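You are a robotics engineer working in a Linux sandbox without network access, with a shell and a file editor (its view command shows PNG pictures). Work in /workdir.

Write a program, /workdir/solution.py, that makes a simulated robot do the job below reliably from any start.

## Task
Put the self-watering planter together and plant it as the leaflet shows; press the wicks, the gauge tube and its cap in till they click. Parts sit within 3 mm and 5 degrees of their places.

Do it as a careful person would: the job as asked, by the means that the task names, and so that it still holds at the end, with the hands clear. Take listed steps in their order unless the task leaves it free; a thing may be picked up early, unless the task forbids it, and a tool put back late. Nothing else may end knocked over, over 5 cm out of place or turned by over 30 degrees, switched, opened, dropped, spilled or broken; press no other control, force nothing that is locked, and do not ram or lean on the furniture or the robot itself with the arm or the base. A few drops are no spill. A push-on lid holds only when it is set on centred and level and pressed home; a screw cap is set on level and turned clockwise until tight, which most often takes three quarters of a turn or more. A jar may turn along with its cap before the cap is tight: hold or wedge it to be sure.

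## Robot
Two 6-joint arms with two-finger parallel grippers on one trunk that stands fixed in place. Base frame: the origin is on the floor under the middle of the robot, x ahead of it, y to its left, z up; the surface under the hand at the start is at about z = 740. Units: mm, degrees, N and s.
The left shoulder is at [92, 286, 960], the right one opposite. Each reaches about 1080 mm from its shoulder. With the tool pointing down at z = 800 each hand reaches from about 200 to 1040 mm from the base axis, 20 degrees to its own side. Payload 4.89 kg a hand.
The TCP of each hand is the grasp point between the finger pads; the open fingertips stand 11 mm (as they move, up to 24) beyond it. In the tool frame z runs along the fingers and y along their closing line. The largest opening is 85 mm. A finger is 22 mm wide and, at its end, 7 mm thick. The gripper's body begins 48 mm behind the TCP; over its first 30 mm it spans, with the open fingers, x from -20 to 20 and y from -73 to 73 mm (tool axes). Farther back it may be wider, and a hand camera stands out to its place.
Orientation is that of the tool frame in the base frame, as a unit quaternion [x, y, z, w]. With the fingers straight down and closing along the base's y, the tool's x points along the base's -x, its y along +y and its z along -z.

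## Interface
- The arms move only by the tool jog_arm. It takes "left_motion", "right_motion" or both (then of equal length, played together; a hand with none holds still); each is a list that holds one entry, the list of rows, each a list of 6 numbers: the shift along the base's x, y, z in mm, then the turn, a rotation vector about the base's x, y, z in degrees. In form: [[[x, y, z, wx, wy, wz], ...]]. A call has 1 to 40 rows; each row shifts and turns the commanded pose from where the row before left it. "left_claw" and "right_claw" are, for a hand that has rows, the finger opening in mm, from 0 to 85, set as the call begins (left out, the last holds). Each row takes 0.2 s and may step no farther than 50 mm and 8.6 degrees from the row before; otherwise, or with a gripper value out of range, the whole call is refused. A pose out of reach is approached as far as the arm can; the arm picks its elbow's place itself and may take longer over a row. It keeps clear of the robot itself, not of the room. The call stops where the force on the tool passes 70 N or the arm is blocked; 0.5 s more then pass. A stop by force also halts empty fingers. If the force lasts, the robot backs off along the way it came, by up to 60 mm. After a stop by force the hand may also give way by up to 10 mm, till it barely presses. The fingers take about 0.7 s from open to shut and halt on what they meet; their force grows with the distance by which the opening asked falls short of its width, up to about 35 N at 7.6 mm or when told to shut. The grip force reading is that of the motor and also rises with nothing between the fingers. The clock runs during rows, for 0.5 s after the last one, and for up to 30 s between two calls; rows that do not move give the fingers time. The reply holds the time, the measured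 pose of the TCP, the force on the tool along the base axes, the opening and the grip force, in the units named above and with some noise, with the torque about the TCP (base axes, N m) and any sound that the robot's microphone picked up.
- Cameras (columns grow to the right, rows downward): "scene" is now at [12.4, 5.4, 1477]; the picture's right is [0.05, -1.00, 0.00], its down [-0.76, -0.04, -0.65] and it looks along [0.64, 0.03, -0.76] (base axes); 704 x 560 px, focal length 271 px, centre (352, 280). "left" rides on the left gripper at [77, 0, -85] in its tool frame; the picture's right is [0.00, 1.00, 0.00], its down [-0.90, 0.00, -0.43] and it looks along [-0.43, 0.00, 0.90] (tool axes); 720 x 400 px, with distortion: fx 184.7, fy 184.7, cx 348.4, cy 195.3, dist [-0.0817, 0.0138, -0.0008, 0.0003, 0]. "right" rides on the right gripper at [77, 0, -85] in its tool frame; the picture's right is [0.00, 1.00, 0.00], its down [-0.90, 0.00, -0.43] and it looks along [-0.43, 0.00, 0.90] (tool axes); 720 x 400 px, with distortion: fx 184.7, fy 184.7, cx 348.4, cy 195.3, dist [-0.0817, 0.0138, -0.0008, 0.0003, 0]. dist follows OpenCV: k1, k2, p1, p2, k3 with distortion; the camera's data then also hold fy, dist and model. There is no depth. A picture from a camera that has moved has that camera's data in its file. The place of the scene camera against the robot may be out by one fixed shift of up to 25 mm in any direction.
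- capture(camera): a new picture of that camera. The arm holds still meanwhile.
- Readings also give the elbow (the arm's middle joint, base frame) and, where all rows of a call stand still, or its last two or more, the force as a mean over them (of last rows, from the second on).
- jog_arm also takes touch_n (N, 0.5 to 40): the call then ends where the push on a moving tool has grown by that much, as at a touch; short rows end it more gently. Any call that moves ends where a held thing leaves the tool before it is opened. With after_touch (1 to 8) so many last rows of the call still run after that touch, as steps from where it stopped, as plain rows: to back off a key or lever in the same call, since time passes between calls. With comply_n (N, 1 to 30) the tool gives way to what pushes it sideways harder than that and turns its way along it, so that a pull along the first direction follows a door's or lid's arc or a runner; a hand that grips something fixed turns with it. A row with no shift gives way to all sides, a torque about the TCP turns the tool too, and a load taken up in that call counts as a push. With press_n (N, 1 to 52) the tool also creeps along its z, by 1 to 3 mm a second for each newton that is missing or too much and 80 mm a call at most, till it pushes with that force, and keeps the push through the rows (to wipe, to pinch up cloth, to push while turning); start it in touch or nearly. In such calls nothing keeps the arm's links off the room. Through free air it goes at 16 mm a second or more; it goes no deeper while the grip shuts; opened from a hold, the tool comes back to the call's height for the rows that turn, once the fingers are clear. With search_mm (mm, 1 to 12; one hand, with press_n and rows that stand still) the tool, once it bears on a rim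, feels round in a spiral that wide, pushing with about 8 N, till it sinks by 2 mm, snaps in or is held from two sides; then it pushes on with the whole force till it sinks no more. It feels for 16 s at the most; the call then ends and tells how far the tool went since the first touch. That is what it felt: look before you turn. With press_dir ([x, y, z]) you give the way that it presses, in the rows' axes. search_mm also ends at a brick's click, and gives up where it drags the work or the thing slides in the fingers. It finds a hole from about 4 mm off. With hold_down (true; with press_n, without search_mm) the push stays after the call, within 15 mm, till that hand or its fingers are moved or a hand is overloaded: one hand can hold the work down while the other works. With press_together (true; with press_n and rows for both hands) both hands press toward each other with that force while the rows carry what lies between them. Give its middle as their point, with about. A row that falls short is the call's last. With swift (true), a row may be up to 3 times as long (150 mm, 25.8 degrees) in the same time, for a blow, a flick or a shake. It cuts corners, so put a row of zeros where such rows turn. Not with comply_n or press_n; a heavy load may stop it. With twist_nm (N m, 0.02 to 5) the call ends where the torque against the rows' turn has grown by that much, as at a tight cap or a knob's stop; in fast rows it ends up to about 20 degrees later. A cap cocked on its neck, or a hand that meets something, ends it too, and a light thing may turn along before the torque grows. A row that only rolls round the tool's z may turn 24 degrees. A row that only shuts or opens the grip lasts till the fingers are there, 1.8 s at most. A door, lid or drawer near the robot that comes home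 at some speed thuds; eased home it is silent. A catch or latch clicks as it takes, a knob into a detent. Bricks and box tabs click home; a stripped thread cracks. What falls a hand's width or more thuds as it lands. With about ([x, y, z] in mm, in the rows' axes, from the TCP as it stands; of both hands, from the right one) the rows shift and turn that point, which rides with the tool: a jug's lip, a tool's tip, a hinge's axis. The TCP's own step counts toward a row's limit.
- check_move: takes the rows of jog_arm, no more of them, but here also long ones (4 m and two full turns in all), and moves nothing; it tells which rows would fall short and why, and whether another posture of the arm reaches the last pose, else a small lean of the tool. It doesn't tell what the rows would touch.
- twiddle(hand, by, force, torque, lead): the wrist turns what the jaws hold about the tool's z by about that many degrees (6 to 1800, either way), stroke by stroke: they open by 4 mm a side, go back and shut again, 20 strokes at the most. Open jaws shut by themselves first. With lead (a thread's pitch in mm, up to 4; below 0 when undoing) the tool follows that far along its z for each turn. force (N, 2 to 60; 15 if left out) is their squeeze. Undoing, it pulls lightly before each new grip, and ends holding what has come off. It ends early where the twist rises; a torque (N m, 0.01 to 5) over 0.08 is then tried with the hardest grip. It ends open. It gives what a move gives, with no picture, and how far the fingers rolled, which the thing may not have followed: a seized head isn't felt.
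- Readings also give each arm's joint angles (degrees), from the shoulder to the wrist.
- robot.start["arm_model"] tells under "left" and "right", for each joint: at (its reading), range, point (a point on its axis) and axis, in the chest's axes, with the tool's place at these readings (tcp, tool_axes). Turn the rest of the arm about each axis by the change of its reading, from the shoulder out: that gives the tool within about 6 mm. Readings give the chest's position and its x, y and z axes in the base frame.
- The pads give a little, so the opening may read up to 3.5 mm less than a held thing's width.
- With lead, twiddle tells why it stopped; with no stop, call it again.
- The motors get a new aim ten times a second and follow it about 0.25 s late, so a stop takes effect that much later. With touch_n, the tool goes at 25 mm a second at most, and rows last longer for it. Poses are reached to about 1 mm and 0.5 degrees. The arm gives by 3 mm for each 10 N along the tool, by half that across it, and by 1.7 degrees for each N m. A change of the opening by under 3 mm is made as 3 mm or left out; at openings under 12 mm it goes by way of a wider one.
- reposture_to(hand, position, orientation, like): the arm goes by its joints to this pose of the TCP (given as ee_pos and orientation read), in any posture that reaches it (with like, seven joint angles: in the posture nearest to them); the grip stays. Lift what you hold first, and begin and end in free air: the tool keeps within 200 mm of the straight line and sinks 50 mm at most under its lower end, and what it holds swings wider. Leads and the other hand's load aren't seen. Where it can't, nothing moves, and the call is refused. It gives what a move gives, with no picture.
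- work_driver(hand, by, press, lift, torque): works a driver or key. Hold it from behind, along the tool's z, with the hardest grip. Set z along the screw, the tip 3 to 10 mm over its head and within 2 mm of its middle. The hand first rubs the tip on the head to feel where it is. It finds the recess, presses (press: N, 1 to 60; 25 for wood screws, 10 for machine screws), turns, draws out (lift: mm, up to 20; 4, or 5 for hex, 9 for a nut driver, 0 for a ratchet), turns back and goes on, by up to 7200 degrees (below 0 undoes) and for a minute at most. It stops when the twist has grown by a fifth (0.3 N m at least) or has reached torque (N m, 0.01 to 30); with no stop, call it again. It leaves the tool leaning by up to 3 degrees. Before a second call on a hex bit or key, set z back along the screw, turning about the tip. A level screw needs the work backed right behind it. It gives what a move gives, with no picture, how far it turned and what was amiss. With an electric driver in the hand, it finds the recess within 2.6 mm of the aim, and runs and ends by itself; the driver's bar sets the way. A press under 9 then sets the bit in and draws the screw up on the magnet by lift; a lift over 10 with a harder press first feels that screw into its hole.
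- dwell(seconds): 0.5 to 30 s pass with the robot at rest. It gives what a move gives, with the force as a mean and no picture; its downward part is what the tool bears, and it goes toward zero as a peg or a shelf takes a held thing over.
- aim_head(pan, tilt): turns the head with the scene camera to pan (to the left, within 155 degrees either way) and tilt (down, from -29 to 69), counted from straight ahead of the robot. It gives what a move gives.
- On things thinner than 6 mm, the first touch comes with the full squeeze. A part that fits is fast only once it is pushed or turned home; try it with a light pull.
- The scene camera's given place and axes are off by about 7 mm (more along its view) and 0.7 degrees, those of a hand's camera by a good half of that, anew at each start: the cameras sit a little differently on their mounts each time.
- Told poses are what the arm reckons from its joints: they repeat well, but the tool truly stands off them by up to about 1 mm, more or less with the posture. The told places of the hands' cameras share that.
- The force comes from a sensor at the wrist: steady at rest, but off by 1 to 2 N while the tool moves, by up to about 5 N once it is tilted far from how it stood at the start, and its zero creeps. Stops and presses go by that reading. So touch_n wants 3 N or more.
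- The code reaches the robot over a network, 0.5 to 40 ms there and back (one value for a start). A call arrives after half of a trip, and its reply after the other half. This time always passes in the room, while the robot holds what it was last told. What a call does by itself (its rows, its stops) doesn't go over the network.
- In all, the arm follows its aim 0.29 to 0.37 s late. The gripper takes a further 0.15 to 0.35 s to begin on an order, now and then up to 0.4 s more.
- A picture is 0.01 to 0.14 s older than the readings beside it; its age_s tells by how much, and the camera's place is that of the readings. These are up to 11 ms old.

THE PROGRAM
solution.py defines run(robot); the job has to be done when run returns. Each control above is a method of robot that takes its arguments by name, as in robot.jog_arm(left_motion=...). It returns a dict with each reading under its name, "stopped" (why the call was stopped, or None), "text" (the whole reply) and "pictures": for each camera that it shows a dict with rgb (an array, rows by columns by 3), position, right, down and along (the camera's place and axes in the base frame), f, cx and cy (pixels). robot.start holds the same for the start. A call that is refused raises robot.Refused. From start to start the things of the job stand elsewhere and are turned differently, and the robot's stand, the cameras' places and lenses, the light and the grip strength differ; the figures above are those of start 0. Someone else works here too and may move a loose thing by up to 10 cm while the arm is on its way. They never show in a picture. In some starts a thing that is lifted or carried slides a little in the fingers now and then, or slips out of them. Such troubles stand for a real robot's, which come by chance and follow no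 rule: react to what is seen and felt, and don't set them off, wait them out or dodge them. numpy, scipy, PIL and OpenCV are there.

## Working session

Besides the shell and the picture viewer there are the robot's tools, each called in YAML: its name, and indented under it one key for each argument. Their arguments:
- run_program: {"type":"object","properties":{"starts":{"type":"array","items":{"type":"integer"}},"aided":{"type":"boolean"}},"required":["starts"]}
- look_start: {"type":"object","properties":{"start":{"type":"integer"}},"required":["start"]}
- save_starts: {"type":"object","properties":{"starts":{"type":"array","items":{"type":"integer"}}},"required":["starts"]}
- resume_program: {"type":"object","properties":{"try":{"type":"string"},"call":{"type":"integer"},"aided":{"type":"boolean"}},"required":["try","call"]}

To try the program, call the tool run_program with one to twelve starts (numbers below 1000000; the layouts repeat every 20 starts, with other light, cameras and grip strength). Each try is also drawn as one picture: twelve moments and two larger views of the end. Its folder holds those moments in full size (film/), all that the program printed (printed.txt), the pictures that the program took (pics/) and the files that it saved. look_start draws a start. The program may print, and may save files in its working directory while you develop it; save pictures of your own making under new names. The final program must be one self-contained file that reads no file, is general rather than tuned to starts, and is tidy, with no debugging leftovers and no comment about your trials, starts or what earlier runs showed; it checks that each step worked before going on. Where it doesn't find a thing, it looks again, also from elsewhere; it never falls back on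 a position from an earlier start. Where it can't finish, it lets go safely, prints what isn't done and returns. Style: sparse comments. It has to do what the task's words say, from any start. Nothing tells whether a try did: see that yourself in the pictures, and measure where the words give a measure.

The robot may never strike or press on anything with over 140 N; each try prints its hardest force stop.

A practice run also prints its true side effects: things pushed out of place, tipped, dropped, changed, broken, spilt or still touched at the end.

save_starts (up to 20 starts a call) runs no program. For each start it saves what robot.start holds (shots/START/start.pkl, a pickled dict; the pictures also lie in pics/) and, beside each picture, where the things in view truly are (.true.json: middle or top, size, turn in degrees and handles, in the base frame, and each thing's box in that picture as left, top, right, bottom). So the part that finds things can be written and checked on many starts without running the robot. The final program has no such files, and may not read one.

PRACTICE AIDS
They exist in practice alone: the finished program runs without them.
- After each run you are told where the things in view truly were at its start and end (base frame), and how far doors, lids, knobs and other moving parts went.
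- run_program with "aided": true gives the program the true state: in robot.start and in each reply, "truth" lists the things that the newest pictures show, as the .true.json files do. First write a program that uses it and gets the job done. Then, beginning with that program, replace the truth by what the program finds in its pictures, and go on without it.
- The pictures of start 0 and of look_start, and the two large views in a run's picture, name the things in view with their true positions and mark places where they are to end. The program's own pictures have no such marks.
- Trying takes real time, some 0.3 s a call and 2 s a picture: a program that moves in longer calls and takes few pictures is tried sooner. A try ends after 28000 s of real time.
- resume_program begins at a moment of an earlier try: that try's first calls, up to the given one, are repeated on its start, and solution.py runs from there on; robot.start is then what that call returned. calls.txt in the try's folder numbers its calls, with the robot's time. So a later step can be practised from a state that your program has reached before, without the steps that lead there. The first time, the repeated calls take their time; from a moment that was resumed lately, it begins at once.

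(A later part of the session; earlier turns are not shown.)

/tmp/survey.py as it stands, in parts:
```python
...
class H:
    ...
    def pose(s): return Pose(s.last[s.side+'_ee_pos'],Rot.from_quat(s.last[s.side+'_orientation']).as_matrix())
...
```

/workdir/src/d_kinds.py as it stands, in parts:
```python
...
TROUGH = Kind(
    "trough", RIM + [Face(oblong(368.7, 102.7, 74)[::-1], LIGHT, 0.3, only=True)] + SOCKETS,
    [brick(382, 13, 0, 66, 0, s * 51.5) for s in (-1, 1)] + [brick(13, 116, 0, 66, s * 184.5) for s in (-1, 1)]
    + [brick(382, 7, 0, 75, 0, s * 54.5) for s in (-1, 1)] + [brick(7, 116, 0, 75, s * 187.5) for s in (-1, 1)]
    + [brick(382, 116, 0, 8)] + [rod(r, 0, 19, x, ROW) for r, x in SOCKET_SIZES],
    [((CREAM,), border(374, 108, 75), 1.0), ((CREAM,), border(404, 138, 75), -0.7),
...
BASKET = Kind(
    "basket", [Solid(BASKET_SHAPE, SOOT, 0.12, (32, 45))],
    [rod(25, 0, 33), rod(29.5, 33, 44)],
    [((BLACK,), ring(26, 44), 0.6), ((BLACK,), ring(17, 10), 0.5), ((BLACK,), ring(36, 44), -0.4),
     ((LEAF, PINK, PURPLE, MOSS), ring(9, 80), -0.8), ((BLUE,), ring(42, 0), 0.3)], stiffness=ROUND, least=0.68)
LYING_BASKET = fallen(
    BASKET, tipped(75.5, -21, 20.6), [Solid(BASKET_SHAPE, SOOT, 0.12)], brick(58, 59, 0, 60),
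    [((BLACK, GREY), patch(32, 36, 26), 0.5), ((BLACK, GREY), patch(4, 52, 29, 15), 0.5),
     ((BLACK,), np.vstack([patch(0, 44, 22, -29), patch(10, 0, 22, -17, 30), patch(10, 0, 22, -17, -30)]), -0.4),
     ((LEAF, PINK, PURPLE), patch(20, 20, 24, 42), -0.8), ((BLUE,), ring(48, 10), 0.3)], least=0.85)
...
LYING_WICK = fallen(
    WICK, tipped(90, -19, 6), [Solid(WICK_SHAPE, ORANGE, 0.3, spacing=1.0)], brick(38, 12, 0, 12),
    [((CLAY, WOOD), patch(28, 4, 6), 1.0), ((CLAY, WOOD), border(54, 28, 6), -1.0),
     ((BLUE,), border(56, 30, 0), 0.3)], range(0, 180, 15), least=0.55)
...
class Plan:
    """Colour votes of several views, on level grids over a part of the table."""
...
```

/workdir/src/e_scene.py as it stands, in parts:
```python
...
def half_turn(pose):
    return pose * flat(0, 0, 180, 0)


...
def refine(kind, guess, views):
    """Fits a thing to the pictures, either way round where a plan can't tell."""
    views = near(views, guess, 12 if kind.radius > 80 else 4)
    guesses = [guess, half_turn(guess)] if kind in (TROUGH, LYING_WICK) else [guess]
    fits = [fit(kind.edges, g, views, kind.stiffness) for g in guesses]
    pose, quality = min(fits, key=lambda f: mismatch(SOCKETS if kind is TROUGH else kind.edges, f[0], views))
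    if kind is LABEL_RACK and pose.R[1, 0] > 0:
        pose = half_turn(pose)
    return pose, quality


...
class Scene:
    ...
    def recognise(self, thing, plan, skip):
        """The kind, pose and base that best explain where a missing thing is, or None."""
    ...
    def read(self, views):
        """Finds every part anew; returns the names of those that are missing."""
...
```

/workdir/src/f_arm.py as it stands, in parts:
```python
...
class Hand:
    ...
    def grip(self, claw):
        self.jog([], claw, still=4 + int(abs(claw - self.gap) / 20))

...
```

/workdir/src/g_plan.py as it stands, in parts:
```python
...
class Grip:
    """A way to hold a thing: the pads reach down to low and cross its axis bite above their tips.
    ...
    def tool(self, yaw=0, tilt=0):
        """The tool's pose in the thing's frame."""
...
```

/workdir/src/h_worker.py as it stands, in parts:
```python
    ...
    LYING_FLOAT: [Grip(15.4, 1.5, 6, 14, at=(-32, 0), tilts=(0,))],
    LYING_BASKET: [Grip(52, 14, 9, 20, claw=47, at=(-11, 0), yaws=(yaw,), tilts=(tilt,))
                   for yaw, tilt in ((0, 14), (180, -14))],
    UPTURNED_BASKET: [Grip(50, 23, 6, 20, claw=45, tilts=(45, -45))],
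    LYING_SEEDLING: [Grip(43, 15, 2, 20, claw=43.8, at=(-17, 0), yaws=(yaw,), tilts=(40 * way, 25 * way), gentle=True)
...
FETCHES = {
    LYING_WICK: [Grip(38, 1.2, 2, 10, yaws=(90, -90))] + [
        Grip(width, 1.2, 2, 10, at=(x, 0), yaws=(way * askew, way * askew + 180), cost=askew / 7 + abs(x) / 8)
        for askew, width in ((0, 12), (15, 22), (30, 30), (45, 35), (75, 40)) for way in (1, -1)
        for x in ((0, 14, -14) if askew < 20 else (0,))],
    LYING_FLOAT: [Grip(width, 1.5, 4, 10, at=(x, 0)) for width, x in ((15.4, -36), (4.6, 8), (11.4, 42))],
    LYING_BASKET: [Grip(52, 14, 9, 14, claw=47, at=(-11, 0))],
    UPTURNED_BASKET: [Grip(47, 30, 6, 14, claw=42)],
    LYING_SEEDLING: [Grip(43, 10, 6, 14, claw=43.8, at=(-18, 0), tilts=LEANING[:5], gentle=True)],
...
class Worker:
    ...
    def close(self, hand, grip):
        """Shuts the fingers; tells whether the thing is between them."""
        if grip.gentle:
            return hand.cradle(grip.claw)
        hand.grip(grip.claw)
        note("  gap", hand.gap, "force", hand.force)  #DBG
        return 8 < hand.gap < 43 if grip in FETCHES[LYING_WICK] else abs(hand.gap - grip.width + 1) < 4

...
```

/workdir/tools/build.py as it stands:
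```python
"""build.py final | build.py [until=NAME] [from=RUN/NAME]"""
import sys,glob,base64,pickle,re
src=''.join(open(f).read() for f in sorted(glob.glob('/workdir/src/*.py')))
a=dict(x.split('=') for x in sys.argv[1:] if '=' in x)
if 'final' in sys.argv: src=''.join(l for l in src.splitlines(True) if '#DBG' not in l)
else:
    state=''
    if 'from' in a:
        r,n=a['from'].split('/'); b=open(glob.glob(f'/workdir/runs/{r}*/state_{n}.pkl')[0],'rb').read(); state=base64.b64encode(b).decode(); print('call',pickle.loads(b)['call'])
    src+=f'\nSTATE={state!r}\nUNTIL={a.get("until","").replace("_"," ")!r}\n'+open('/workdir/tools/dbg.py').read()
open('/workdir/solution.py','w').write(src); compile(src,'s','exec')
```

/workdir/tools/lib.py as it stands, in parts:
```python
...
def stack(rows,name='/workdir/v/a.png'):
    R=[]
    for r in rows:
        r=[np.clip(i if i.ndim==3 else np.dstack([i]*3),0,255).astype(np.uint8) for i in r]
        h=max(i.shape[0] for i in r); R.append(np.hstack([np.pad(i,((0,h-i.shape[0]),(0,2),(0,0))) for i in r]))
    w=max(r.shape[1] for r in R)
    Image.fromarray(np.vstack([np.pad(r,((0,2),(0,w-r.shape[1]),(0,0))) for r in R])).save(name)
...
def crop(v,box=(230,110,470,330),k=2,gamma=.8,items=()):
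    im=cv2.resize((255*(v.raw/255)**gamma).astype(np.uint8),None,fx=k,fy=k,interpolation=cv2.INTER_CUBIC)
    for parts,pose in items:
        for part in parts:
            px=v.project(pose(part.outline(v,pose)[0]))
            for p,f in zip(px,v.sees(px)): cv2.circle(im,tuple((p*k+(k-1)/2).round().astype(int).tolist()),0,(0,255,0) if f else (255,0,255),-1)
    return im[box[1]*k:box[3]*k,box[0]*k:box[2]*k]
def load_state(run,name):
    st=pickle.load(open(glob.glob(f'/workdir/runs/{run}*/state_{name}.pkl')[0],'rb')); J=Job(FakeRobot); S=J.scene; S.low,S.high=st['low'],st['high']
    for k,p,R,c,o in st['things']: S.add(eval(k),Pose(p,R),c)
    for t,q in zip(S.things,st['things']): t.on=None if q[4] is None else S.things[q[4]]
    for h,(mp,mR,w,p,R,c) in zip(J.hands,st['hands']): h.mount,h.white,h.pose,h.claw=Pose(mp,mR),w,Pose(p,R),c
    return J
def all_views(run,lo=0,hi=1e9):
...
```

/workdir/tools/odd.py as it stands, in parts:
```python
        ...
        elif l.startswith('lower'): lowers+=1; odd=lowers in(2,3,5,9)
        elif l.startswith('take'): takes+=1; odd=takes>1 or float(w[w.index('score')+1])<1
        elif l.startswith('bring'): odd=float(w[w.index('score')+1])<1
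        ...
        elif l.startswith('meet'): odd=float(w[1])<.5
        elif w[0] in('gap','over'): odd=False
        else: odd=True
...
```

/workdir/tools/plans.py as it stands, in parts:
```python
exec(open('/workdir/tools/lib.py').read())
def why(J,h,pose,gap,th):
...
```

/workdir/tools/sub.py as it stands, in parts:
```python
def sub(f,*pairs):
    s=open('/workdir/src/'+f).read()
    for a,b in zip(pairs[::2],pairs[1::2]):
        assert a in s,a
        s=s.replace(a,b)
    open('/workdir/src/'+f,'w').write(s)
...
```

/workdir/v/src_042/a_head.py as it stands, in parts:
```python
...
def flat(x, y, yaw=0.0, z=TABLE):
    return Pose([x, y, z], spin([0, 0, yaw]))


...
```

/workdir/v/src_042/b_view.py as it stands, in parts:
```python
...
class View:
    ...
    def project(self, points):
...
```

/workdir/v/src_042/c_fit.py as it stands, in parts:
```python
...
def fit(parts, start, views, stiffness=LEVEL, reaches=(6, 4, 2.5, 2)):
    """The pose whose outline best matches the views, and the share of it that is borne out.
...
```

```bash
cd /workdir; export OMP_NUM_THREADS=1; awk '$1>=440 && $1<=463' runs/052_start8/log.txt | grep -v 'view\|candid' | sed 's/err.*F/F/' | cut -c1-120 | awk 'NR<=11 || NR>=17'; cat > /tmp/t7.py <<'E'
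exec(open('/workdir/tools/lib.py').read())
r=[]
for v in all_views('052',394,530):
    if v.n not in (400,402,444,459,474,484,497,507): continue
    T=[q for q in v.truth if 'basket' in q['name'] and q['tilt']>30]
    q=min(T,key=lambda q:np.linalg.norm(np.array(q['centre'])-v.tool.p)); t=min(v.things,key=lambda t:np.linalg.norm(t.pose.p-q['centre'])+99*(t.kind.upright is not BASKET))
    c=v.project(np.array(q['centre'])).astype(int); print(v.n,q['centre'],q['yaw'],q['tilt'],q['size'],t.kind.upright.rests.index(t.kind),(t.pose*t.kind.rest)([0,0,22]),round(t.pose.yaw))
    r.append(crop(v,(max(c[0]-62,0),max(c[1]-62,0),c[0]+62,c[1]+62),2,items=[(t.kind.edges,t.pose)]))
stack([r[:4],r[4:]])
E
python /tmp/t7.py
```

```text
440 ~ badge 1.00
440 == basket 3
440 take basket [710.3 377.9 740.0] left score 9.50 yaw [14.0 0.4 -0.0] -88.44
441 ~ l [710.6 340.5 863.8] F [-0.3 0.3 -0.7] gap 72.00 0.10 t 842.00
442   see basket q 0.50 by [-0.1 -0.7 -0.0] 0.13
443 ~ l [711.6 347.7 829.4] F [-0.4 -0.3 -0.8] gap 72.00 0.00 t 843.90
444   see basket q 0.49 by [-0.1 -0.2 -0.0] -0.02
445 ~ l [711.0 360.0 776.6] F [-0.5 -0.3 -0.4] gap 72.00 0.00 t 847.80
446 ~ l [710.9 359.9 776.6] F [-0.4 -0.0 -0.2] gap 48.00 2.40 t 850.00
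446   gap 48.00 force [-0.4 -0.0 -0.2]
447 ~ l [710.7 360.0 796.1] F [-0.3 -0.4 -1.0] gap 48.00 2.70 t 851.70
454 ~ l [744.6 295.1 940.0] F [-0.3 -0.5 -0.6] gap 85.20 0.00 t 865.70
455 found again basket 1 None [702.8 383.8 740.0] [710.0 377.3 759.6] 0.98
455 take basket [702.8 383.8 740.0] left score 9.51 yaw [14.0 0.6 -0.0] -87.37
456 ~ l [705.2 345.6 863.0] F [-0.2 0.0 -0.5] gap 72.30 0.00 t 870.90
457   see basket q 0.49 by [0.3 -0.8 -0.0] -0.06
458 ~ l [704.5 353.3 829.8] F [-0.2 -0.3 -0.7] gap 72.30 0.10 t 872.80
459   see basket q 0.46 by [0.0 0.1 -0.0] -0.10
460 ~ l [704.8 367.8 776.7] F [-0.3 0.0 -0.5] gap 72.30 0.00 t 876.60
461 ~ l [704.8 367.7 776.7] F [-0.3 -0.0 -0.4] gap 47.10 0.10 t 878.90
461   gap 47.10 force [-0.3 -0.0 -0.4]
462 ~ l [704.7 367.8 796.4] F [-0.6 -0.7 -0.6] gap 47.10 0.30 t 880.50
462 TROUBLE the basket slipped out of the fingers
463 ~ l [704.7 367.7 796.5] F [-0.5 -0.8 -0.5] gap 53.10 0.10 t 882.20
400 [710.0, 378.0, 766.0] 92.0 76 [59.0, 59.0, 44.0] 1 [710.34 378.21 766.11] 92
402 [710.0, 378.0, 766.0] 92.0 76 [59.0, 59.0, 44.0] 1 [710.34 378.21 766.11] 92
444 [710.0, 378.0, 766.0] 92.0 76 [59.0, 59.0, 44.0] 1 [710.23 377.55 766.11] 92
459 [703.0, 384.0, 765.0] 43.0 77 [59.0, 59.0, 44.0] 1 [703.13 383.33 766.11] 93
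474 [704.0, 378.0, 766.0] 47.0 75 [59.0, 59.0, 44.0] 1 [705.17 386.03 766.11] -129
484 [704.0, 378.0, 766.0] 47.0 75 [59.0, 59.0, 44.0] 1 [704.02 378.1  766.11] 89
497 [704.0, 376.0, 766.0] 47.0 75 [59.0, 59.0, 44.0] 0 [703.13 380.18 762.  ] 15
507 [704.0, 376.0, 766.0] 47.0 75 [59.0, 59.0, 44.0] 1 [704.48 376.25 766.11] 89
```

View /workdir/v/a.png

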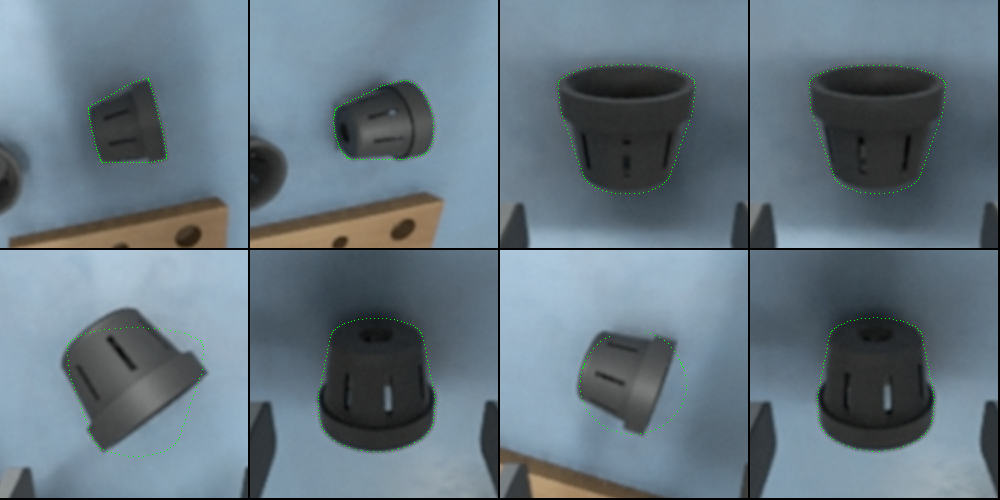

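```bash
cd /workdir; export OMP_NUM_THREADS=1; cat > /tmp/e.py <<'E'
exec(open('/workdir/tools/sub.py').read())
sub('h_worker.py','Grip(52, 14, 9, 20, claw=47,','Grip(48, 14, 9, 24, claw=43,','Grip(50, 23, 6, 20, claw=45,','Grip(47, 23, 6, 24, claw=42,',
 'Grip(52, 14, 9, 14, claw=47,','Grip(48, 14, 9, 18, claw=43,','Grip(47, 30, 6, 14, claw=42)','Grip(46, 30, 6, 16, claw=41)',
 '''        return 8 < hand.gap < 43 if grip in FETCHES[LYING_WICK] else abs(hand.gap - grip.width + 1) < 4''',
 '''        if grip in FETCHES[LYING_WICK]:
            return 8 < hand.gap < 43
        return max(grip.width - 5, grip.claw + 1.2) < hand.gap < grip.width + 3''')
sub('e_scene.py','''    guesses = [guess, half_turn(guess)] if kind in (TROUGH, LYING_WICK) else [guess]
    fits = [fit(kind.edges, g, views, kind.stiffness) for g in guesses]
''','''    step = {TROUGH: 180, LYING_WICK: 180, LYING_BASKET: 30}.get(kind, 360)
    fits = [fit(kind.edges, guess * flat(0, 0, yaw, 0), views, kind.stiffness) for yaw in range(0, 360, step)]
''','either way round where a plan can\'t tell','turned several ways where a plan can\'t tell which')
E
python /tmp/e.py; grep -n -A2 'def apart' src/*.py; cat > /tmp/t7.py <<'E'
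exec(open('/workdir/tools/lib.py').read())
V=list(all_views('052',394,530)); J=load_state('052','basket_3'); S=J.scene
def note(*a): print('   ',*[np.round(x,2) if isinstance(x,(float,np.ndarray)) else x for x in a[1:]])
for lo,hi,c in((396,402,(516,383)),(464,470,(704,380)),(489,495,(704,378))):
    W=[v for v in V if lo<=v.n<=hi]; t=min(S.things,key=lambda t:np.linalg.norm(t.pose.p[:2]-c)); c=np.array(c)
    print([(q['centre'],q['yaw'],q['tilt']) for q in W[-1].truth if 'basket' in q['name'] and q['tilt']>30])
    S.recognise(t,Plan(W,c-200,c+200),[t])
E
python /tmp/t7.py
```

```text
src/a_head.py:100:def apart(a, b):
src/a_head.py-101-    return np.linalg.norm(a.p[:2] - b.p[:2])
src/a_head.py-102-
[([514.0, 374.0, 766.0], -161.0, 75), ([710.0, 378.0, 766.0], 92.0, 76)]
    -0.71 0 [710.13 266.93 740.  ] -0.0 None
    -0.45 1 [513.63 374.08 740.  ] 105.97 None
    0.01 2 [516. 384. 740.] -0.0 None
[([514.0, 374.0, 766.0], -161.0, 75), ([704.0, 378.0, 766.0], 47.0, 75)]
    -0.61 1 [704.12 377.62 740.  ] 88.87 None
[([514.0, 374.0, 766.0], -161.0, 75), ([704.0, 376.0, 766.0], 47.0, 75)]
    0.0 0 [703.22 380.18 740.  ] 0.0 None
    -0.62 1 [704.63 375.88 740.  ] 88.72 None
```

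```bash
cd /workdir; python tools/build.py from=047_start8/basket_1 until=basket_4; echo 'inject([("basket",0.2,0),("basket",0.5,1),("basket",0.3,2)])' >> solution.py
```

```text
call 345
```

resume_program:
  try: "047_start8"
  call: 345
  aided: true

```text
start 8: the program ran to its end; ended at 1022 s after 184 calls; force stops 0; side effects: none; picture: runs/053_start8/film.png
truly, at the start (base frame, mm): stoneware trough middle [702.0, 22.0, 777.0], turned -92.0 degrees; planter deck middle [835.0, 11.0, 752.0], turned -89.0 degrees; gauge float middle [820.0, 354.0, 799.0], turned 173.0 degrees; mesh basket middle [496.0, 293.0, 762.0], turned -128.0 degrees; green shamrock seedling middle [971.0, -243.0, 790.0], turned -157.0 degrees; green plant label middle [842.0, -327.0, 769.0], turned -92.0 degrees; mesh basket middle [495.0, 87.0, 762.0], turned -97.0 degrees; pink cyclamen seedling middle [583.0, -187.0, 792.0], turned -94.0 degrees; pink plant label middle [886.0, -329.0, 769.0], turned -92.0 degrees; mesh basket middle [710.0, 267.0, 762.0], turned 177.0 degrees; purple shamrock seedling middle [651.0, -299.0, 790.0], turned -80.0 degrees; purple plant label middle [889.0, -249.0, 769.0], turned -92.0 degrees; mesh basket middle [705.0, 355.0, 762.0], turned 93.0 degrees; white cyclamen seedling middle [751.0, -362.0, 792.0], turned -14.0 degrees; white plant label middle [845.0, -247.0, 769.0], turned -92.0 degrees; clay wick middle [878.0, 423.0, 764.0], turned 173.0 degrees
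truly, at the end (base frame, mm): stoneware trough middle [702.0, 22.0, 777.0], turned -92.0 degrees; planter deck middle [702.0, 21.0, 818.0], turned -92.0 degrees; gauge float middle [708.0, -128.0, 802.0], turned 134.0 degrees; mesh basket middle [710.0, -62.0, 805.0], turned -31.0 degrees; green shamrock seedling middle [971.0, -243.0, 790.0], turned -157.0 degrees; green plant label middle [842.0, -327.0, 769.0], turned -92.0 degrees; mesh basket middle [719.0, 159.0, 805.0], turned -82.0 degrees; pink cyclamen seedling middle [583.0, -187.0, 792.0], turned -94.0 degrees; pink plant label middle [886.0, -329.0, 769.0], turned -92.0 degrees; mesh basket middle [716.0, 84.0, 805.0], turned 88.0 degrees; purple shamrock seedling middle [651.0, -299.0, 790.0], turned -80.0 degrees; purple plant label middle [889.0, -249.0, 769.0], turned -92.0 degrees; mesh basket middle [714.0, 11.0, 805.0], turned 113.0 degrees; white cyclamen seedling middle [751.0, -362.0, 792.0], turned -14.0 degrees; white plant label middle [845.0, -247.0, 769.0], turned -92.0 degrees; clay wick middle [711.0, -63.0, 767.0], turned 28.0 degrees
Trouble: injected.
Trouble: injected.
Trouble: injected.
```

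```bash
cd /workdir; N=50 python tools/odd.py 053 | cut -c1-140 | grep -v ^Trouble
```

```text
# 053_start8 calls 529 snap  Trouble: injected.
   [basket 1] 355 ! None heard: thud
   356 INJECT basket [711.1 326.8 834.3]
   356 TROUBLE injected
   364 found again basket 1 None [696.7 359.8 740] [711.1 326.8 834.3] 116.14
   364 take basket [495.7 293.3 740] left score 13.95 yaw [0 0 0] 0.00
   375 INJECT basket [623.1 226.7 856.8]
   375 TROUBLE injected
   383 found again basket 0 None [606.8 232.3 740] [623.1 226.7 856.8] 7.45
   383 take basket [606.8 232.3 740] left score 13.93 yaw [0 0 0] 0.00
   394 INJECT basket [606.5 232.4 888.8]
   394 TROUBLE injected
   400 found again basket 1 None [624.9 204.7 740] [606.5 232.4 888.8] -179.69
   400 take basket [494.8 87.3 740] left score 13.92 yaw [0 0 0] -30.00
   [basket 3] 451 meet 0.36 [2.7 0.5 -1.8]
   453 meet 0.33 [-0.1 0.8 -0.3]
   462 T held basket [1.9 -1.8 1.8] tilt 0 yaw -22.20
   462 held basket q 0.86 [-1.6 -0.3 1.9] [0 -0.9 0] gap 58.50
   [basket 4] 471 take basket [624.9 204.7 740] left score -0.61 yaw [0.2 -12 0] 0.77
   492 found again basket 1 None [535 199.8 740] [536 200 740] -0.47
   492 take basket [535 199.8 740] left score 10.45 yaw [3.7 13.5 0] -15.47
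   505 meet 0.41 [2.5 0.3 -2.3]
   507 meet 0.29 [-0.2 0.5 0]
   516 T held basket [-2.1 2.5 0.6] tilt 1 yaw 14.15
   516 held basket q 0.96 [-1.7 0.4 1.8] [0 -1 0] gap 57.30
```

```bash
cd /workdir; rm -rf v/src_053; cp -r src v/src_053; python tools/build.py
```

```text
(no output)
```

run_program:
  starts: [101,102,103,105,111,116]
  aided: true

```text
start 101: the program ran to its end; ended at 1376 s after 798 calls; force stops 0; side effects: none; picture: runs/054_start101/film.png
truly, at the start (base frame, mm): stoneware trough middle [579.0, 26.0, 777.0], turned 138.0 degrees; planter deck middle [834.0, 11.0, 752.0], turned -89.0 degrees; gauge float middle [824.0, 350.0, 799.0], turned 180.0 degrees; mesh basket middle [552.0, 279.0, 762.0], turned -99.0 degrees; green shamrock seedling middle [681.0, -241.0, 790.0], turned 86.0 degrees; green plant label middle [826.0, -370.0, 769.0], turned -99.0 degrees; mesh basket middle [456.0, 348.0, 762.0], turned 67.0 degrees; pink cyclamen seedling middle [1016.0, -333.0, 792.0], turned -82.0 degrees; pink plant label middle [869.0, -377.0, 769.0], turned -99.0 degrees; mesh basket middle [725.0, 246.0, 762.0], turned 170.0 degrees; purple shamrock seedling middle [636.0, -346.0, 790.0], turned 161.0 degrees; purple plant label middle [882.0, -298.0, 769.0], turned -99.0 degrees; mesh basket middle [720.0, 386.0, 762.0], turned -152.0 degrees; white cyclamen seedling middle [486.0, -359.0, 792.0], turned -142.0 degrees; white plant label middle [838.0, -291.0, 769.0], turned -99.0 degrees; clay wick middle [1037.0, 271.0, 746.0], turned -36.0 degrees
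truly, at the end (base frame, mm): stoneware trough middle [579.0, 26.0, 777.0], turned 138.0 degrees; planter deck middle [580.0, 25.0, 818.0], turned 138.0 degrees; gauge float middle [459.0, 117.0, 802.0], turned 164.0 degrees; mesh basket middle [509.0, 73.0, 805.0], turned -10.0 degrees; green shamrock seedling middle [675.0, -74.0, 837.0], turned 101.0 degrees; green plant label middle [710.0, -36.0, 839.0], turned 139.0 degrees; mesh basket middle [565.0, 23.0, 805.0], turned -38.0 degrees; pink cyclamen seedling middle [619.0, -29.0, 839.0], turned -43.0 degrees; pink plant label middle [654.0, 13.0, 839.0], turned 138.0 degrees; mesh basket middle [619.0, -27.0, 805.0], turned 80.0 degrees; purple shamrock seedling middle [564.0, 22.0, 837.0], turned 161.0 degrees; purple plant label middle [599.0, 62.0, 839.0], turned 138.0 degrees; mesh basket middle [675.0, -76.0, 805.0], turned -137.0 degrees; white cyclamen seedling middle [510.0, 71.0, 839.0], turned -36.0 degrees; white plant label middle [544.0, 111.0, 839.0], turned 138.0 degrees; clay wick middle [509.0, 73.0, 767.0], turned 36.0 degrees

start 102: the program ran to its end; ended at 1300 s after 702 calls; force stops 0; side effects: none; picture: runs/054_start102/film.png
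truly, at the start (base frame, mm): stoneware trough middle [607.0, 91.0, 777.0], turned 94.0 degrees; planter deck middle [751.0, 78.0, 752.0], turned -89.0 degrees; gauge float middle [775.0, 395.0, 799.0], turned 180.0 degrees; mesh basket middle [534.0, 453.0, 762.0], turned 122.0 degrees; green shamrock seedling middle [526.0, -162.0, 790.0], turned 152.0 degrees; green plant label middle [727.0, -241.0, 769.0], turned -111.0 degrees; mesh basket middle [513.0, 356.0, 762.0], turned 34.0 degrees; pink cyclamen seedling middle [565.0, -292.0, 792.0], turned 80.0 degrees; pink plant label middle [768.0, -257.0, 769.0], turned -111.0 degrees; mesh basket middle [657.0, 357.0, 762.0], turned -174.0 degrees; purple shamrock seedling middle [622.0, -218.0, 790.0], turned 46.0 degrees; purple plant label middle [797.0, -182.0, 769.0], turned -111.0 degrees; mesh basket middle [645.0, 449.0, 762.0], turned 164.0 degrees; white cyclamen seedling middle [959.0, -249.0, 792.0], turned 180.0 degrees; white plant label middle [756.0, -167.0, 769.0], turned -111.0 degrees; clay wick middle [825.0, 470.0, 764.0], turned 180.0 degrees
truly, at the end (base frame, mm): stoneware trough middle [606.0, 91.0, 777.0], turned 94.0 degrees; planter deck middle [606.0, 91.0, 818.0], turned 94.0 degrees; gauge float middle [583.0, 239.0, 802.0], turned 175.0 degrees; mesh basket middle [605.0, -48.0, 805.0], turned 92.0 degrees; green shamrock seedling middle [605.0, -48.0, 837.0], turned 167.0 degrees; green plant label middle [657.0, -44.0, 839.0], turned 94.0 degrees; mesh basket middle [594.0, 100.0, 805.0], turned 63.0 degrees; pink cyclamen seedling middle [599.0, 30.0, 839.0], turned 107.0 degrees; pink plant label middle [651.0, 29.0, 839.0], turned 94.0 degrees; mesh basket middle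 [589.0, 174.0, 805.0], turned -129.0 degrees; purple shamrock seedling middle [593.0, 99.0, 837.0], turned 106.0 degrees; purple plant label middle [645.0, 104.0, 839.0], turned 94.0 degrees; mesh basket middle [599.0, 27.0, 805.0], turned -166.0 degrees; white cyclamen seedling middle [586.0, 174.0, 839.0], turned 171.0 degrees; white plant label middle [640.0, 178.0, 839.0], turned 95.0 degrees; clay wick middle [599.0, 26.0, 767.0], turned 16.0 degrees

start 103: the program ran to its end; ended at 1318 s after 712 calls; force stops 0; side effects: none; picture: runs/054_start103/film.png
truly, at the start (base frame, mm): stoneware trough middle [470.0, -12.0, 777.0], turned -133.0 degrees; planter deck middle [737.0, 20.0, 752.0], turned -90.0 degrees; gauge float middle [730.0, 357.0, 799.0], turned -176.0 degrees; mesh basket middle [508.0, 369.0, 762.0], turned 35.0 degrees; green shamrock seedling middle [508.0, -336.0, 790.0], turned 78.0 degrees; green plant label middle [675.0, -363.0, 769.0], turned -97.0 degrees; mesh basket middle [856.0, 373.0, 762.0], turned -2.0 degrees; pink cyclamen seedling middle [486.0, -246.0, 792.0], turned -126.0 degrees; pink plant label middle [719.0, -369.0, 769.0], turned -97.0 degrees; mesh basket middle [627.0, 239.0, 762.0], turned 17.0 degrees; purple shamrock seedling middle [593.0, -304.0, 790.0], turned 163.0 degrees; purple plant label middle [729.0, -289.0, 769.0], turned -97.0 degrees; mesh basket middle [519.0, 242.0, 762.0], turned 60.0 degrees; white cyclamen seedling middle [859.0, -269.0, 792.0], turned 25.0 degrees; white plant label middle [685.0, -284.0, 769.0], turned -97.0 degrees; clay wick middle [584.0, 338.0, 746.0], turned -49.0 degrees
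truly, at the end (base frame, mm): stoneware trough middle [470.0, -12.0, 777.0], turned -133.0 degrees; planter deck middle [470.0, -11.0, 818.0], turned -133.0 degrees; mesh basket middle [523.0, 26.0, 805.0], turned 19.0 degrees; green shamrock seedling middle [572.0, 81.0, 837.0], turned 123.0 degrees; green plant label middle [535.0, 118.0, 839.0], turned -133.0 degrees; mesh basket middle [573.0, 82.0, 805.0], turned -16.0 degrees; pink cyclamen seedling middle [523.0, 26.0, 839.0], turned 23.0 degrees; pink plant label middle [485.0, 63.0, 839.0], turned -133.0 degrees; mesh basket middle [472.0, -27.0, 805.0], turned 16.0 degrees; purple shamrock seedling middle [473.0, -29.0, 837.0], turned -167.0 degrees; purple plant label middle [434.0, 8.0, 839.0], turned -133.0 degrees; mesh basket middle [422.0, -82.0, 805.0], turned 60.0 degrees; white cyclamen seedling middle [422.0, -81.0, 839.0], turned -5.0 degrees; white plant label middle [384.0, -45.0, 839.0], turned -133.0 degrees; clay wick middle [421.0, -81.0, 767.0], turned -19.0 degrees; gauge tube middle [376.0, -130.0, 806.0], turned 125.0 degrees

start 105: the program ran to its end; ended at 1375 s after 828 calls; force stops 0; side effects: none; picture: runs/054_start105/film.png
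truly, at the start (base frame, mm): stoneware trough middle [658.0, -10.0, 777.0], turned -89.0 degrees; planter deck middle [787.0, -30.0, 752.0], turned -90.0 degrees; gauge float middle [775.0, 295.0, 799.0], turned 180.0 degrees; mesh basket middle [625.0, 243.0, 762.0], turned -3.0 degrees; green shamrock seedling middle [520.0, -133.0, 790.0], turned -120.0 degrees; green plant label middle [802.0, -381.0, 769.0], turned -82.0 degrees; mesh basket middle [479.0, 306.0, 762.0], turned 168.0 degrees; pink cyclamen seedling middle [634.0, -322.0, 792.0], turned 68.0 degrees; pink plant label middle [846.0, -374.0, 769.0], turned -82.0 degrees; mesh basket middle [915.0, 284.0, 762.0], turned -165.0 degrees; purple shamrock seedling middle [435.0, -359.0, 790.0], turned -50.0 degrees; purple plant label middle [834.0, -295.0, 769.0], turned -82.0 degrees; mesh basket middle [491.0, 3.0, 762.0], turned 17.0 degrees; white cyclamen seedling middle [700.0, -395.0, 792.0], turned -166.0 degrees; white plant label middle [791.0, -301.0, 769.0], turned -82.0 degrees; clay wick middle [825.0, 370.0, 764.0], turned 180.0 degrees
truly, at the end (base frame, mm): stoneware trough middle [658.0, -10.0, 777.0], turned -89.0 degrees; planter deck middle [659.0, -10.0, 818.0], turned -88.0 degrees; mesh basket middle [672.0, -20.0, 805.0], turned -108.0 degrees; green shamrock seedling middle [667.0, 128.0, 837.0], turned -106.0 degrees; green plant label middle [615.0, 128.0, 839.0], turned -88.0 degrees; mesh basket middle [670.0, 54.0, 805.0], turned -147.0 degrees; pink cyclamen seedling middle [669.0, 55.0, 839.0], turned 112.0 degrees; pink plant label middle [617.0, 54.0, 839.0], turned -88.0 degrees; mesh basket middle [668.0, 129.0, 805.0], turned -180.0 degrees; purple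 shamrock seedling middle [671.0, -20.0, 837.0], turned 11.0 degrees; purple plant label middle [619.0, -20.0, 839.0], turned -89.0 degrees; mesh basket middle [674.0, -94.0, 805.0], turned 31.0 degrees; white cyclamen seedling middle [674.0, -94.0, 839.0], turned -152.0 degrees; white plant label middle [622.0, -94.0, 839.0], turned -88.0 degrees; clay wick middle [667.0, 129.0, 767.0], turned 0.0 degrees; clay wick middle [672.0, -93.0, 767.0], turned 11.0 degrees

start 111: the program ran to its end; ended at 1332 s after 757 calls; force stops 0; side effects: none; picture: runs/054_start111/film.png
truly, at the start (base frame, mm): stoneware trough middle [595.0, 20.0, 777.0], turned -90.0 degrees; planter deck middle [737.0, 20.0, 752.0], turned -90.0 degrees; gauge float middle [727.0, 355.0, 799.0], turned 178.0 degrees; mesh basket middle [483.0, 143.0, 762.0], turned -157.0 degrees; green shamrock seedling middle [458.0, -301.0, 790.0], turned -170.0 degrees; green plant label middle [749.0, -365.0, 769.0], turned -90.0 degrees; mesh basket middle [477.0, 303.0, 762.0], turned -74.0 degrees; pink cyclamen seedling middle [579.0, -255.0, 792.0], turned -52.0 degrees; pink plant label middle [793.0, -366.0, 769.0], turned -90.0 degrees; mesh basket middle [903.0, 315.0, 762.0], turned -107.0 degrees; purple shamrock seedling middle [607.0, -347.0, 790.0], turned -86.0 degrees; purple plant label middle [793.0, -286.0, 769.0], turned -90.0 degrees; mesh basket middle [576.0, 374.0, 762.0], turned 178.0 degrees; white cyclamen seedling middle [472.0, -213.0, 792.0], turned 85.0 degrees; white plant label middle [749.0, -285.0, 769.0], turned -90.0 degrees; clay wick middle [779.0, 428.0, 764.0], turned 178.0 degrees
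truly, at the end (base frame, mm): stoneware trough middle [595.0, 20.0, 777.0], turned -90.0 degrees; planter deck middle [595.0, 19.0, 818.0], turned -90.0 degrees; gauge float middle [606.0, -131.0, 802.0], turned 145.0 degrees; mesh basket middle [606.0, 9.0, 805.0], turned 173.0 degrees; green shamrock seedling middle [607.0, 157.0, 837.0], turned -170.0 degrees; green plant label middle [556.0, 157.0, 839.0], turned -90.0 degrees; mesh basket middle [606.0, -66.0, 805.0], turned -119.0 degrees; pink cyclamen seedling middle [607.0, 81.0, 839.0], turned -40.0 degrees; pink plant label middle [554.0, 84.0, 839.0], turned -90.0 degrees; mesh basket middle [607.0, 157.0, 805.0], turned -121.0 degrees; purple shamrock seedling middle [607.0, 10.0, 837.0], turned -41.0 degrees; purple plant label middle [555.0, 9.0, 839.0], turned -90.0 degrees; mesh basket middle [607.0, 83.0, 805.0], turned -151.0 degrees; white cyclamen seedling middle [606.0, -66.0, 839.0], turned 124.0 degrees; white plant label middle [555.0, -64.0, 839.0], turned -91.0 degrees; clay wick middle [607.0, 10.0, 767.0], turned -9.0 degrees

start 116: the program ran to its end; ended at 1304 s after 708 calls; force stops 0; side effects: none; picture: runs/054_start116/film.png
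truly, at the start (base frame, mm): stoneware trough middle [695.0, 20.0, 777.0], turned -90.0 degrees; planter deck middle [819.0, 40.0, 752.0], turned 90.0 degrees; gauge float middle [816.0, 356.0, 799.0], turned -175.0 degrees; mesh basket middle [716.0, 350.0, 762.0], turned -123.0 degrees; green shamrock seedling middle [578.0, -44.0, 790.0], turned 166.0 degrees; green plant label middle [856.0, -370.0, 769.0], turned -90.0 degrees; mesh basket middle [519.0, 181.0, 762.0], turned 24.0 degrees; pink cyclamen seedling middle [590.0, -163.0, 792.0], turned -120.0 degrees; pink plant label middle [900.0, -371.0, 769.0], turned -90.0 degrees; mesh basket middle [545.0, 40.0, 762.0], turned -88.0 degrees; purple shamrock seedling middle [483.0, -297.0, 790.0], turned 81.0 degrees; purple plant label middle [901.0, -291.0, 769.0], turned -90.0 degrees; mesh basket middle [516.0, 393.0, 762.0], turned -106.0 degrees; white cyclamen seedling middle [632.0, -260.0, 792.0], turned -114.0 degrees; white plant label middle [857.0, -290.0, 769.0], turned -90.0 degrees; clay wick middle [859.0, 435.0, 764.0], turned -175.0 degrees
truly, at the end (base frame, mm): stoneware trough middle [695.0, 20.0, 777.0], turned -90.0 degrees; planter deck middle [694.0, 20.0, 818.0], turned -90.0 degrees; gauge float middle [707.0, -130.0, 802.0], turned 158.0 degrees; mesh basket middle [706.0, 10.0, 805.0], turned -168.0 degrees; green shamrock seedling middle [707.0, 157.0, 837.0], turned 166.0 degrees; green plant label middle [655.0, 158.0, 839.0], turned -90.0 degrees; mesh basket middle [707.0, 84.0, 805.0], turned -5.0 degrees; pink cyclamen seedling middle [706.0, 84.0, 839.0], turned -106.0 degrees; pink plant label middle [654.0, 84.0, 839.0], turned -90.0 degrees; mesh basket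 middle [707.0, -64.0, 805.0], turned -103.0 degrees; purple shamrock seedling middle [704.0, 9.0, 837.0], turned 126.0 degrees; purple plant label middle [654.0, 9.0, 839.0], turned -90.0 degrees; mesh basket middle [707.0, 158.0, 805.0], turned -136.0 degrees; white cyclamen seedling middle [705.0, -65.0, 839.0], turned -113.0 degrees; white plant label middle [655.0, -64.0, 839.0], turned -90.0 degrees; clay wick middle [707.0, -64.0, 767.0], turned 0.0 degrees
```

```bash
cd /workdir; sed -i "s/elif w\[0\] in('gap','over'): odd=False/elif w[0] in('gap','over','cradle'): odd=False/; s/odd=takes>1 or float(w\[w.index('score')+1\])<1/odd=takes>1 or float(w[w.index('score')+1])<-3/" tools/odd.py; N=16 python tools/odd.py 054 | cut -c1-140
```

```text
# 054_start101 calls 798 snap 15 16 16 16 17 21 
   [wick 3] 126 found again wick 1 None [554.9 441.2 740] [551 440 740] -0.60
   130 take wick [554.8 441.1 740] left score 13.06 yaw [0 0 0] 104.63
   [wick 4] 189 found again wick 1 None [551.5 439.7 740] [551 440 740] -8.37
   193 take wick [551.3 439.5 740] left score 13.96 yaw [0 0 0] 21.90
   [pink seedling] 478 take pink seedling [1017.7 -333.1 740] right score -4.92 yaw [0 -34 0] 0.00
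   [pink label] 751 T held pink label [-0.1 0.7 -2.9] tilt 0 yaw -0.19
# 054_start102 calls 702 snap 15 16 15 16 16 16 
   [wick 4] 169 found again wick 1 None [425.5 199.7 740] [428 200 740] 0.26
   173 take wick [425.1 199.2 740] left score 13.05 yaw [0 0 0] 74.98
   [white seedling] 609 T held white seedling [-1.8 1 0.4] tilt 0 yaw 167.93
   612 T held white seedling [-2 1 -0.4] tilt 0 yaw 167.86
# 054_start103 calls 712 snap 17 16 14 14 25 16 
   [wick 4] 166 found again wick 1 None [397.5 201.4 740] [395 200 740] 0.09
   170 take wick [397.4 201.7 740] left score 13.34 yaw [0 0 0] -75.21
   [cap] 296 lower [0.4 -0.8 0.4] 0.03 [1.6 0.5 3.2]
   [pink seedling] 497 T held pink seedling [-1.8 -1 -0.6] tilt 0 yaw -6.17
   [white seedling] 564 take white seedling [859 -268.9 740] right score -6.86 yaw [0 -34 0] 0.00
# 054_start105 calls 828 snap 15 15 16 16 16 17 
   [wick 2] 67 see wick q 0.00 by [0 0 0] 0.00
   73 found again wick 1 None [677.7 421.6 740] [680.3 325.3 740] 21.24
   73 take wick [677.7 421.6 740] left score 13.70 yaw [0 0 0] 38.98
   [wick 4] 179 found again wick 1 None [490.2 170.3 740] [488 170 740] -30.79
   183 take wick [489.9 170.3 740] left score 13.99 yaw [0 0 0] -15.30
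   [pink seedling] 577 T held pink seedling [-1.8 -1.4 0] tilt 0 yaw 82.93
   [white seedling] 695 T held white seedling [-2.7 0.8 -0.3] tilt 0 yaw -151.60
   708 T held white seedling [-2.5 0.1 -0.2] tilt 0 yaw -151.05
   750 badge 0.56
   [green label] 760 T held green label [-0.1 0.5 -2.6] tilt 0 yaw 0.45
   762 T held green label [-0.2 0.4 -2.6] tilt 0 yaw -0.07
   [purple label] 798 T held purple label [-0.6 -0.7 -2.6] tilt 0 yaw -0.42
   800 T held purple label [0 0 -3.1] tilt 1 yaw -0.42
# 054_start111 calls 757 snap 17 15 16 16 25 14 
   [wick 2] 83 found again wick 1 None [364.3 199.3 740] [362 200 740] 0.15
   87 take wick [364.3 198.9 740] left score 13.03 yaw [0 0 0] 75.34
   [pink seedling] 436 take pink seedling [578.6 -254.5 740] right score -7.90 yaw [17 -29.4 0] 30.00
   499 T held pink seedling [-0.5 1.1 -7.1] tilt 3 yaw -77.31
   499 held pink seedling q 0.86 [-3 0 -3.2] [0 -2.8 0] gap 42.30
   512 T held pink seedling [-0.4 1.3 -7.4] tilt 3 yaw -77.75
# 054_start116 calls 708 snap 13 17 14 14 20 19 
```

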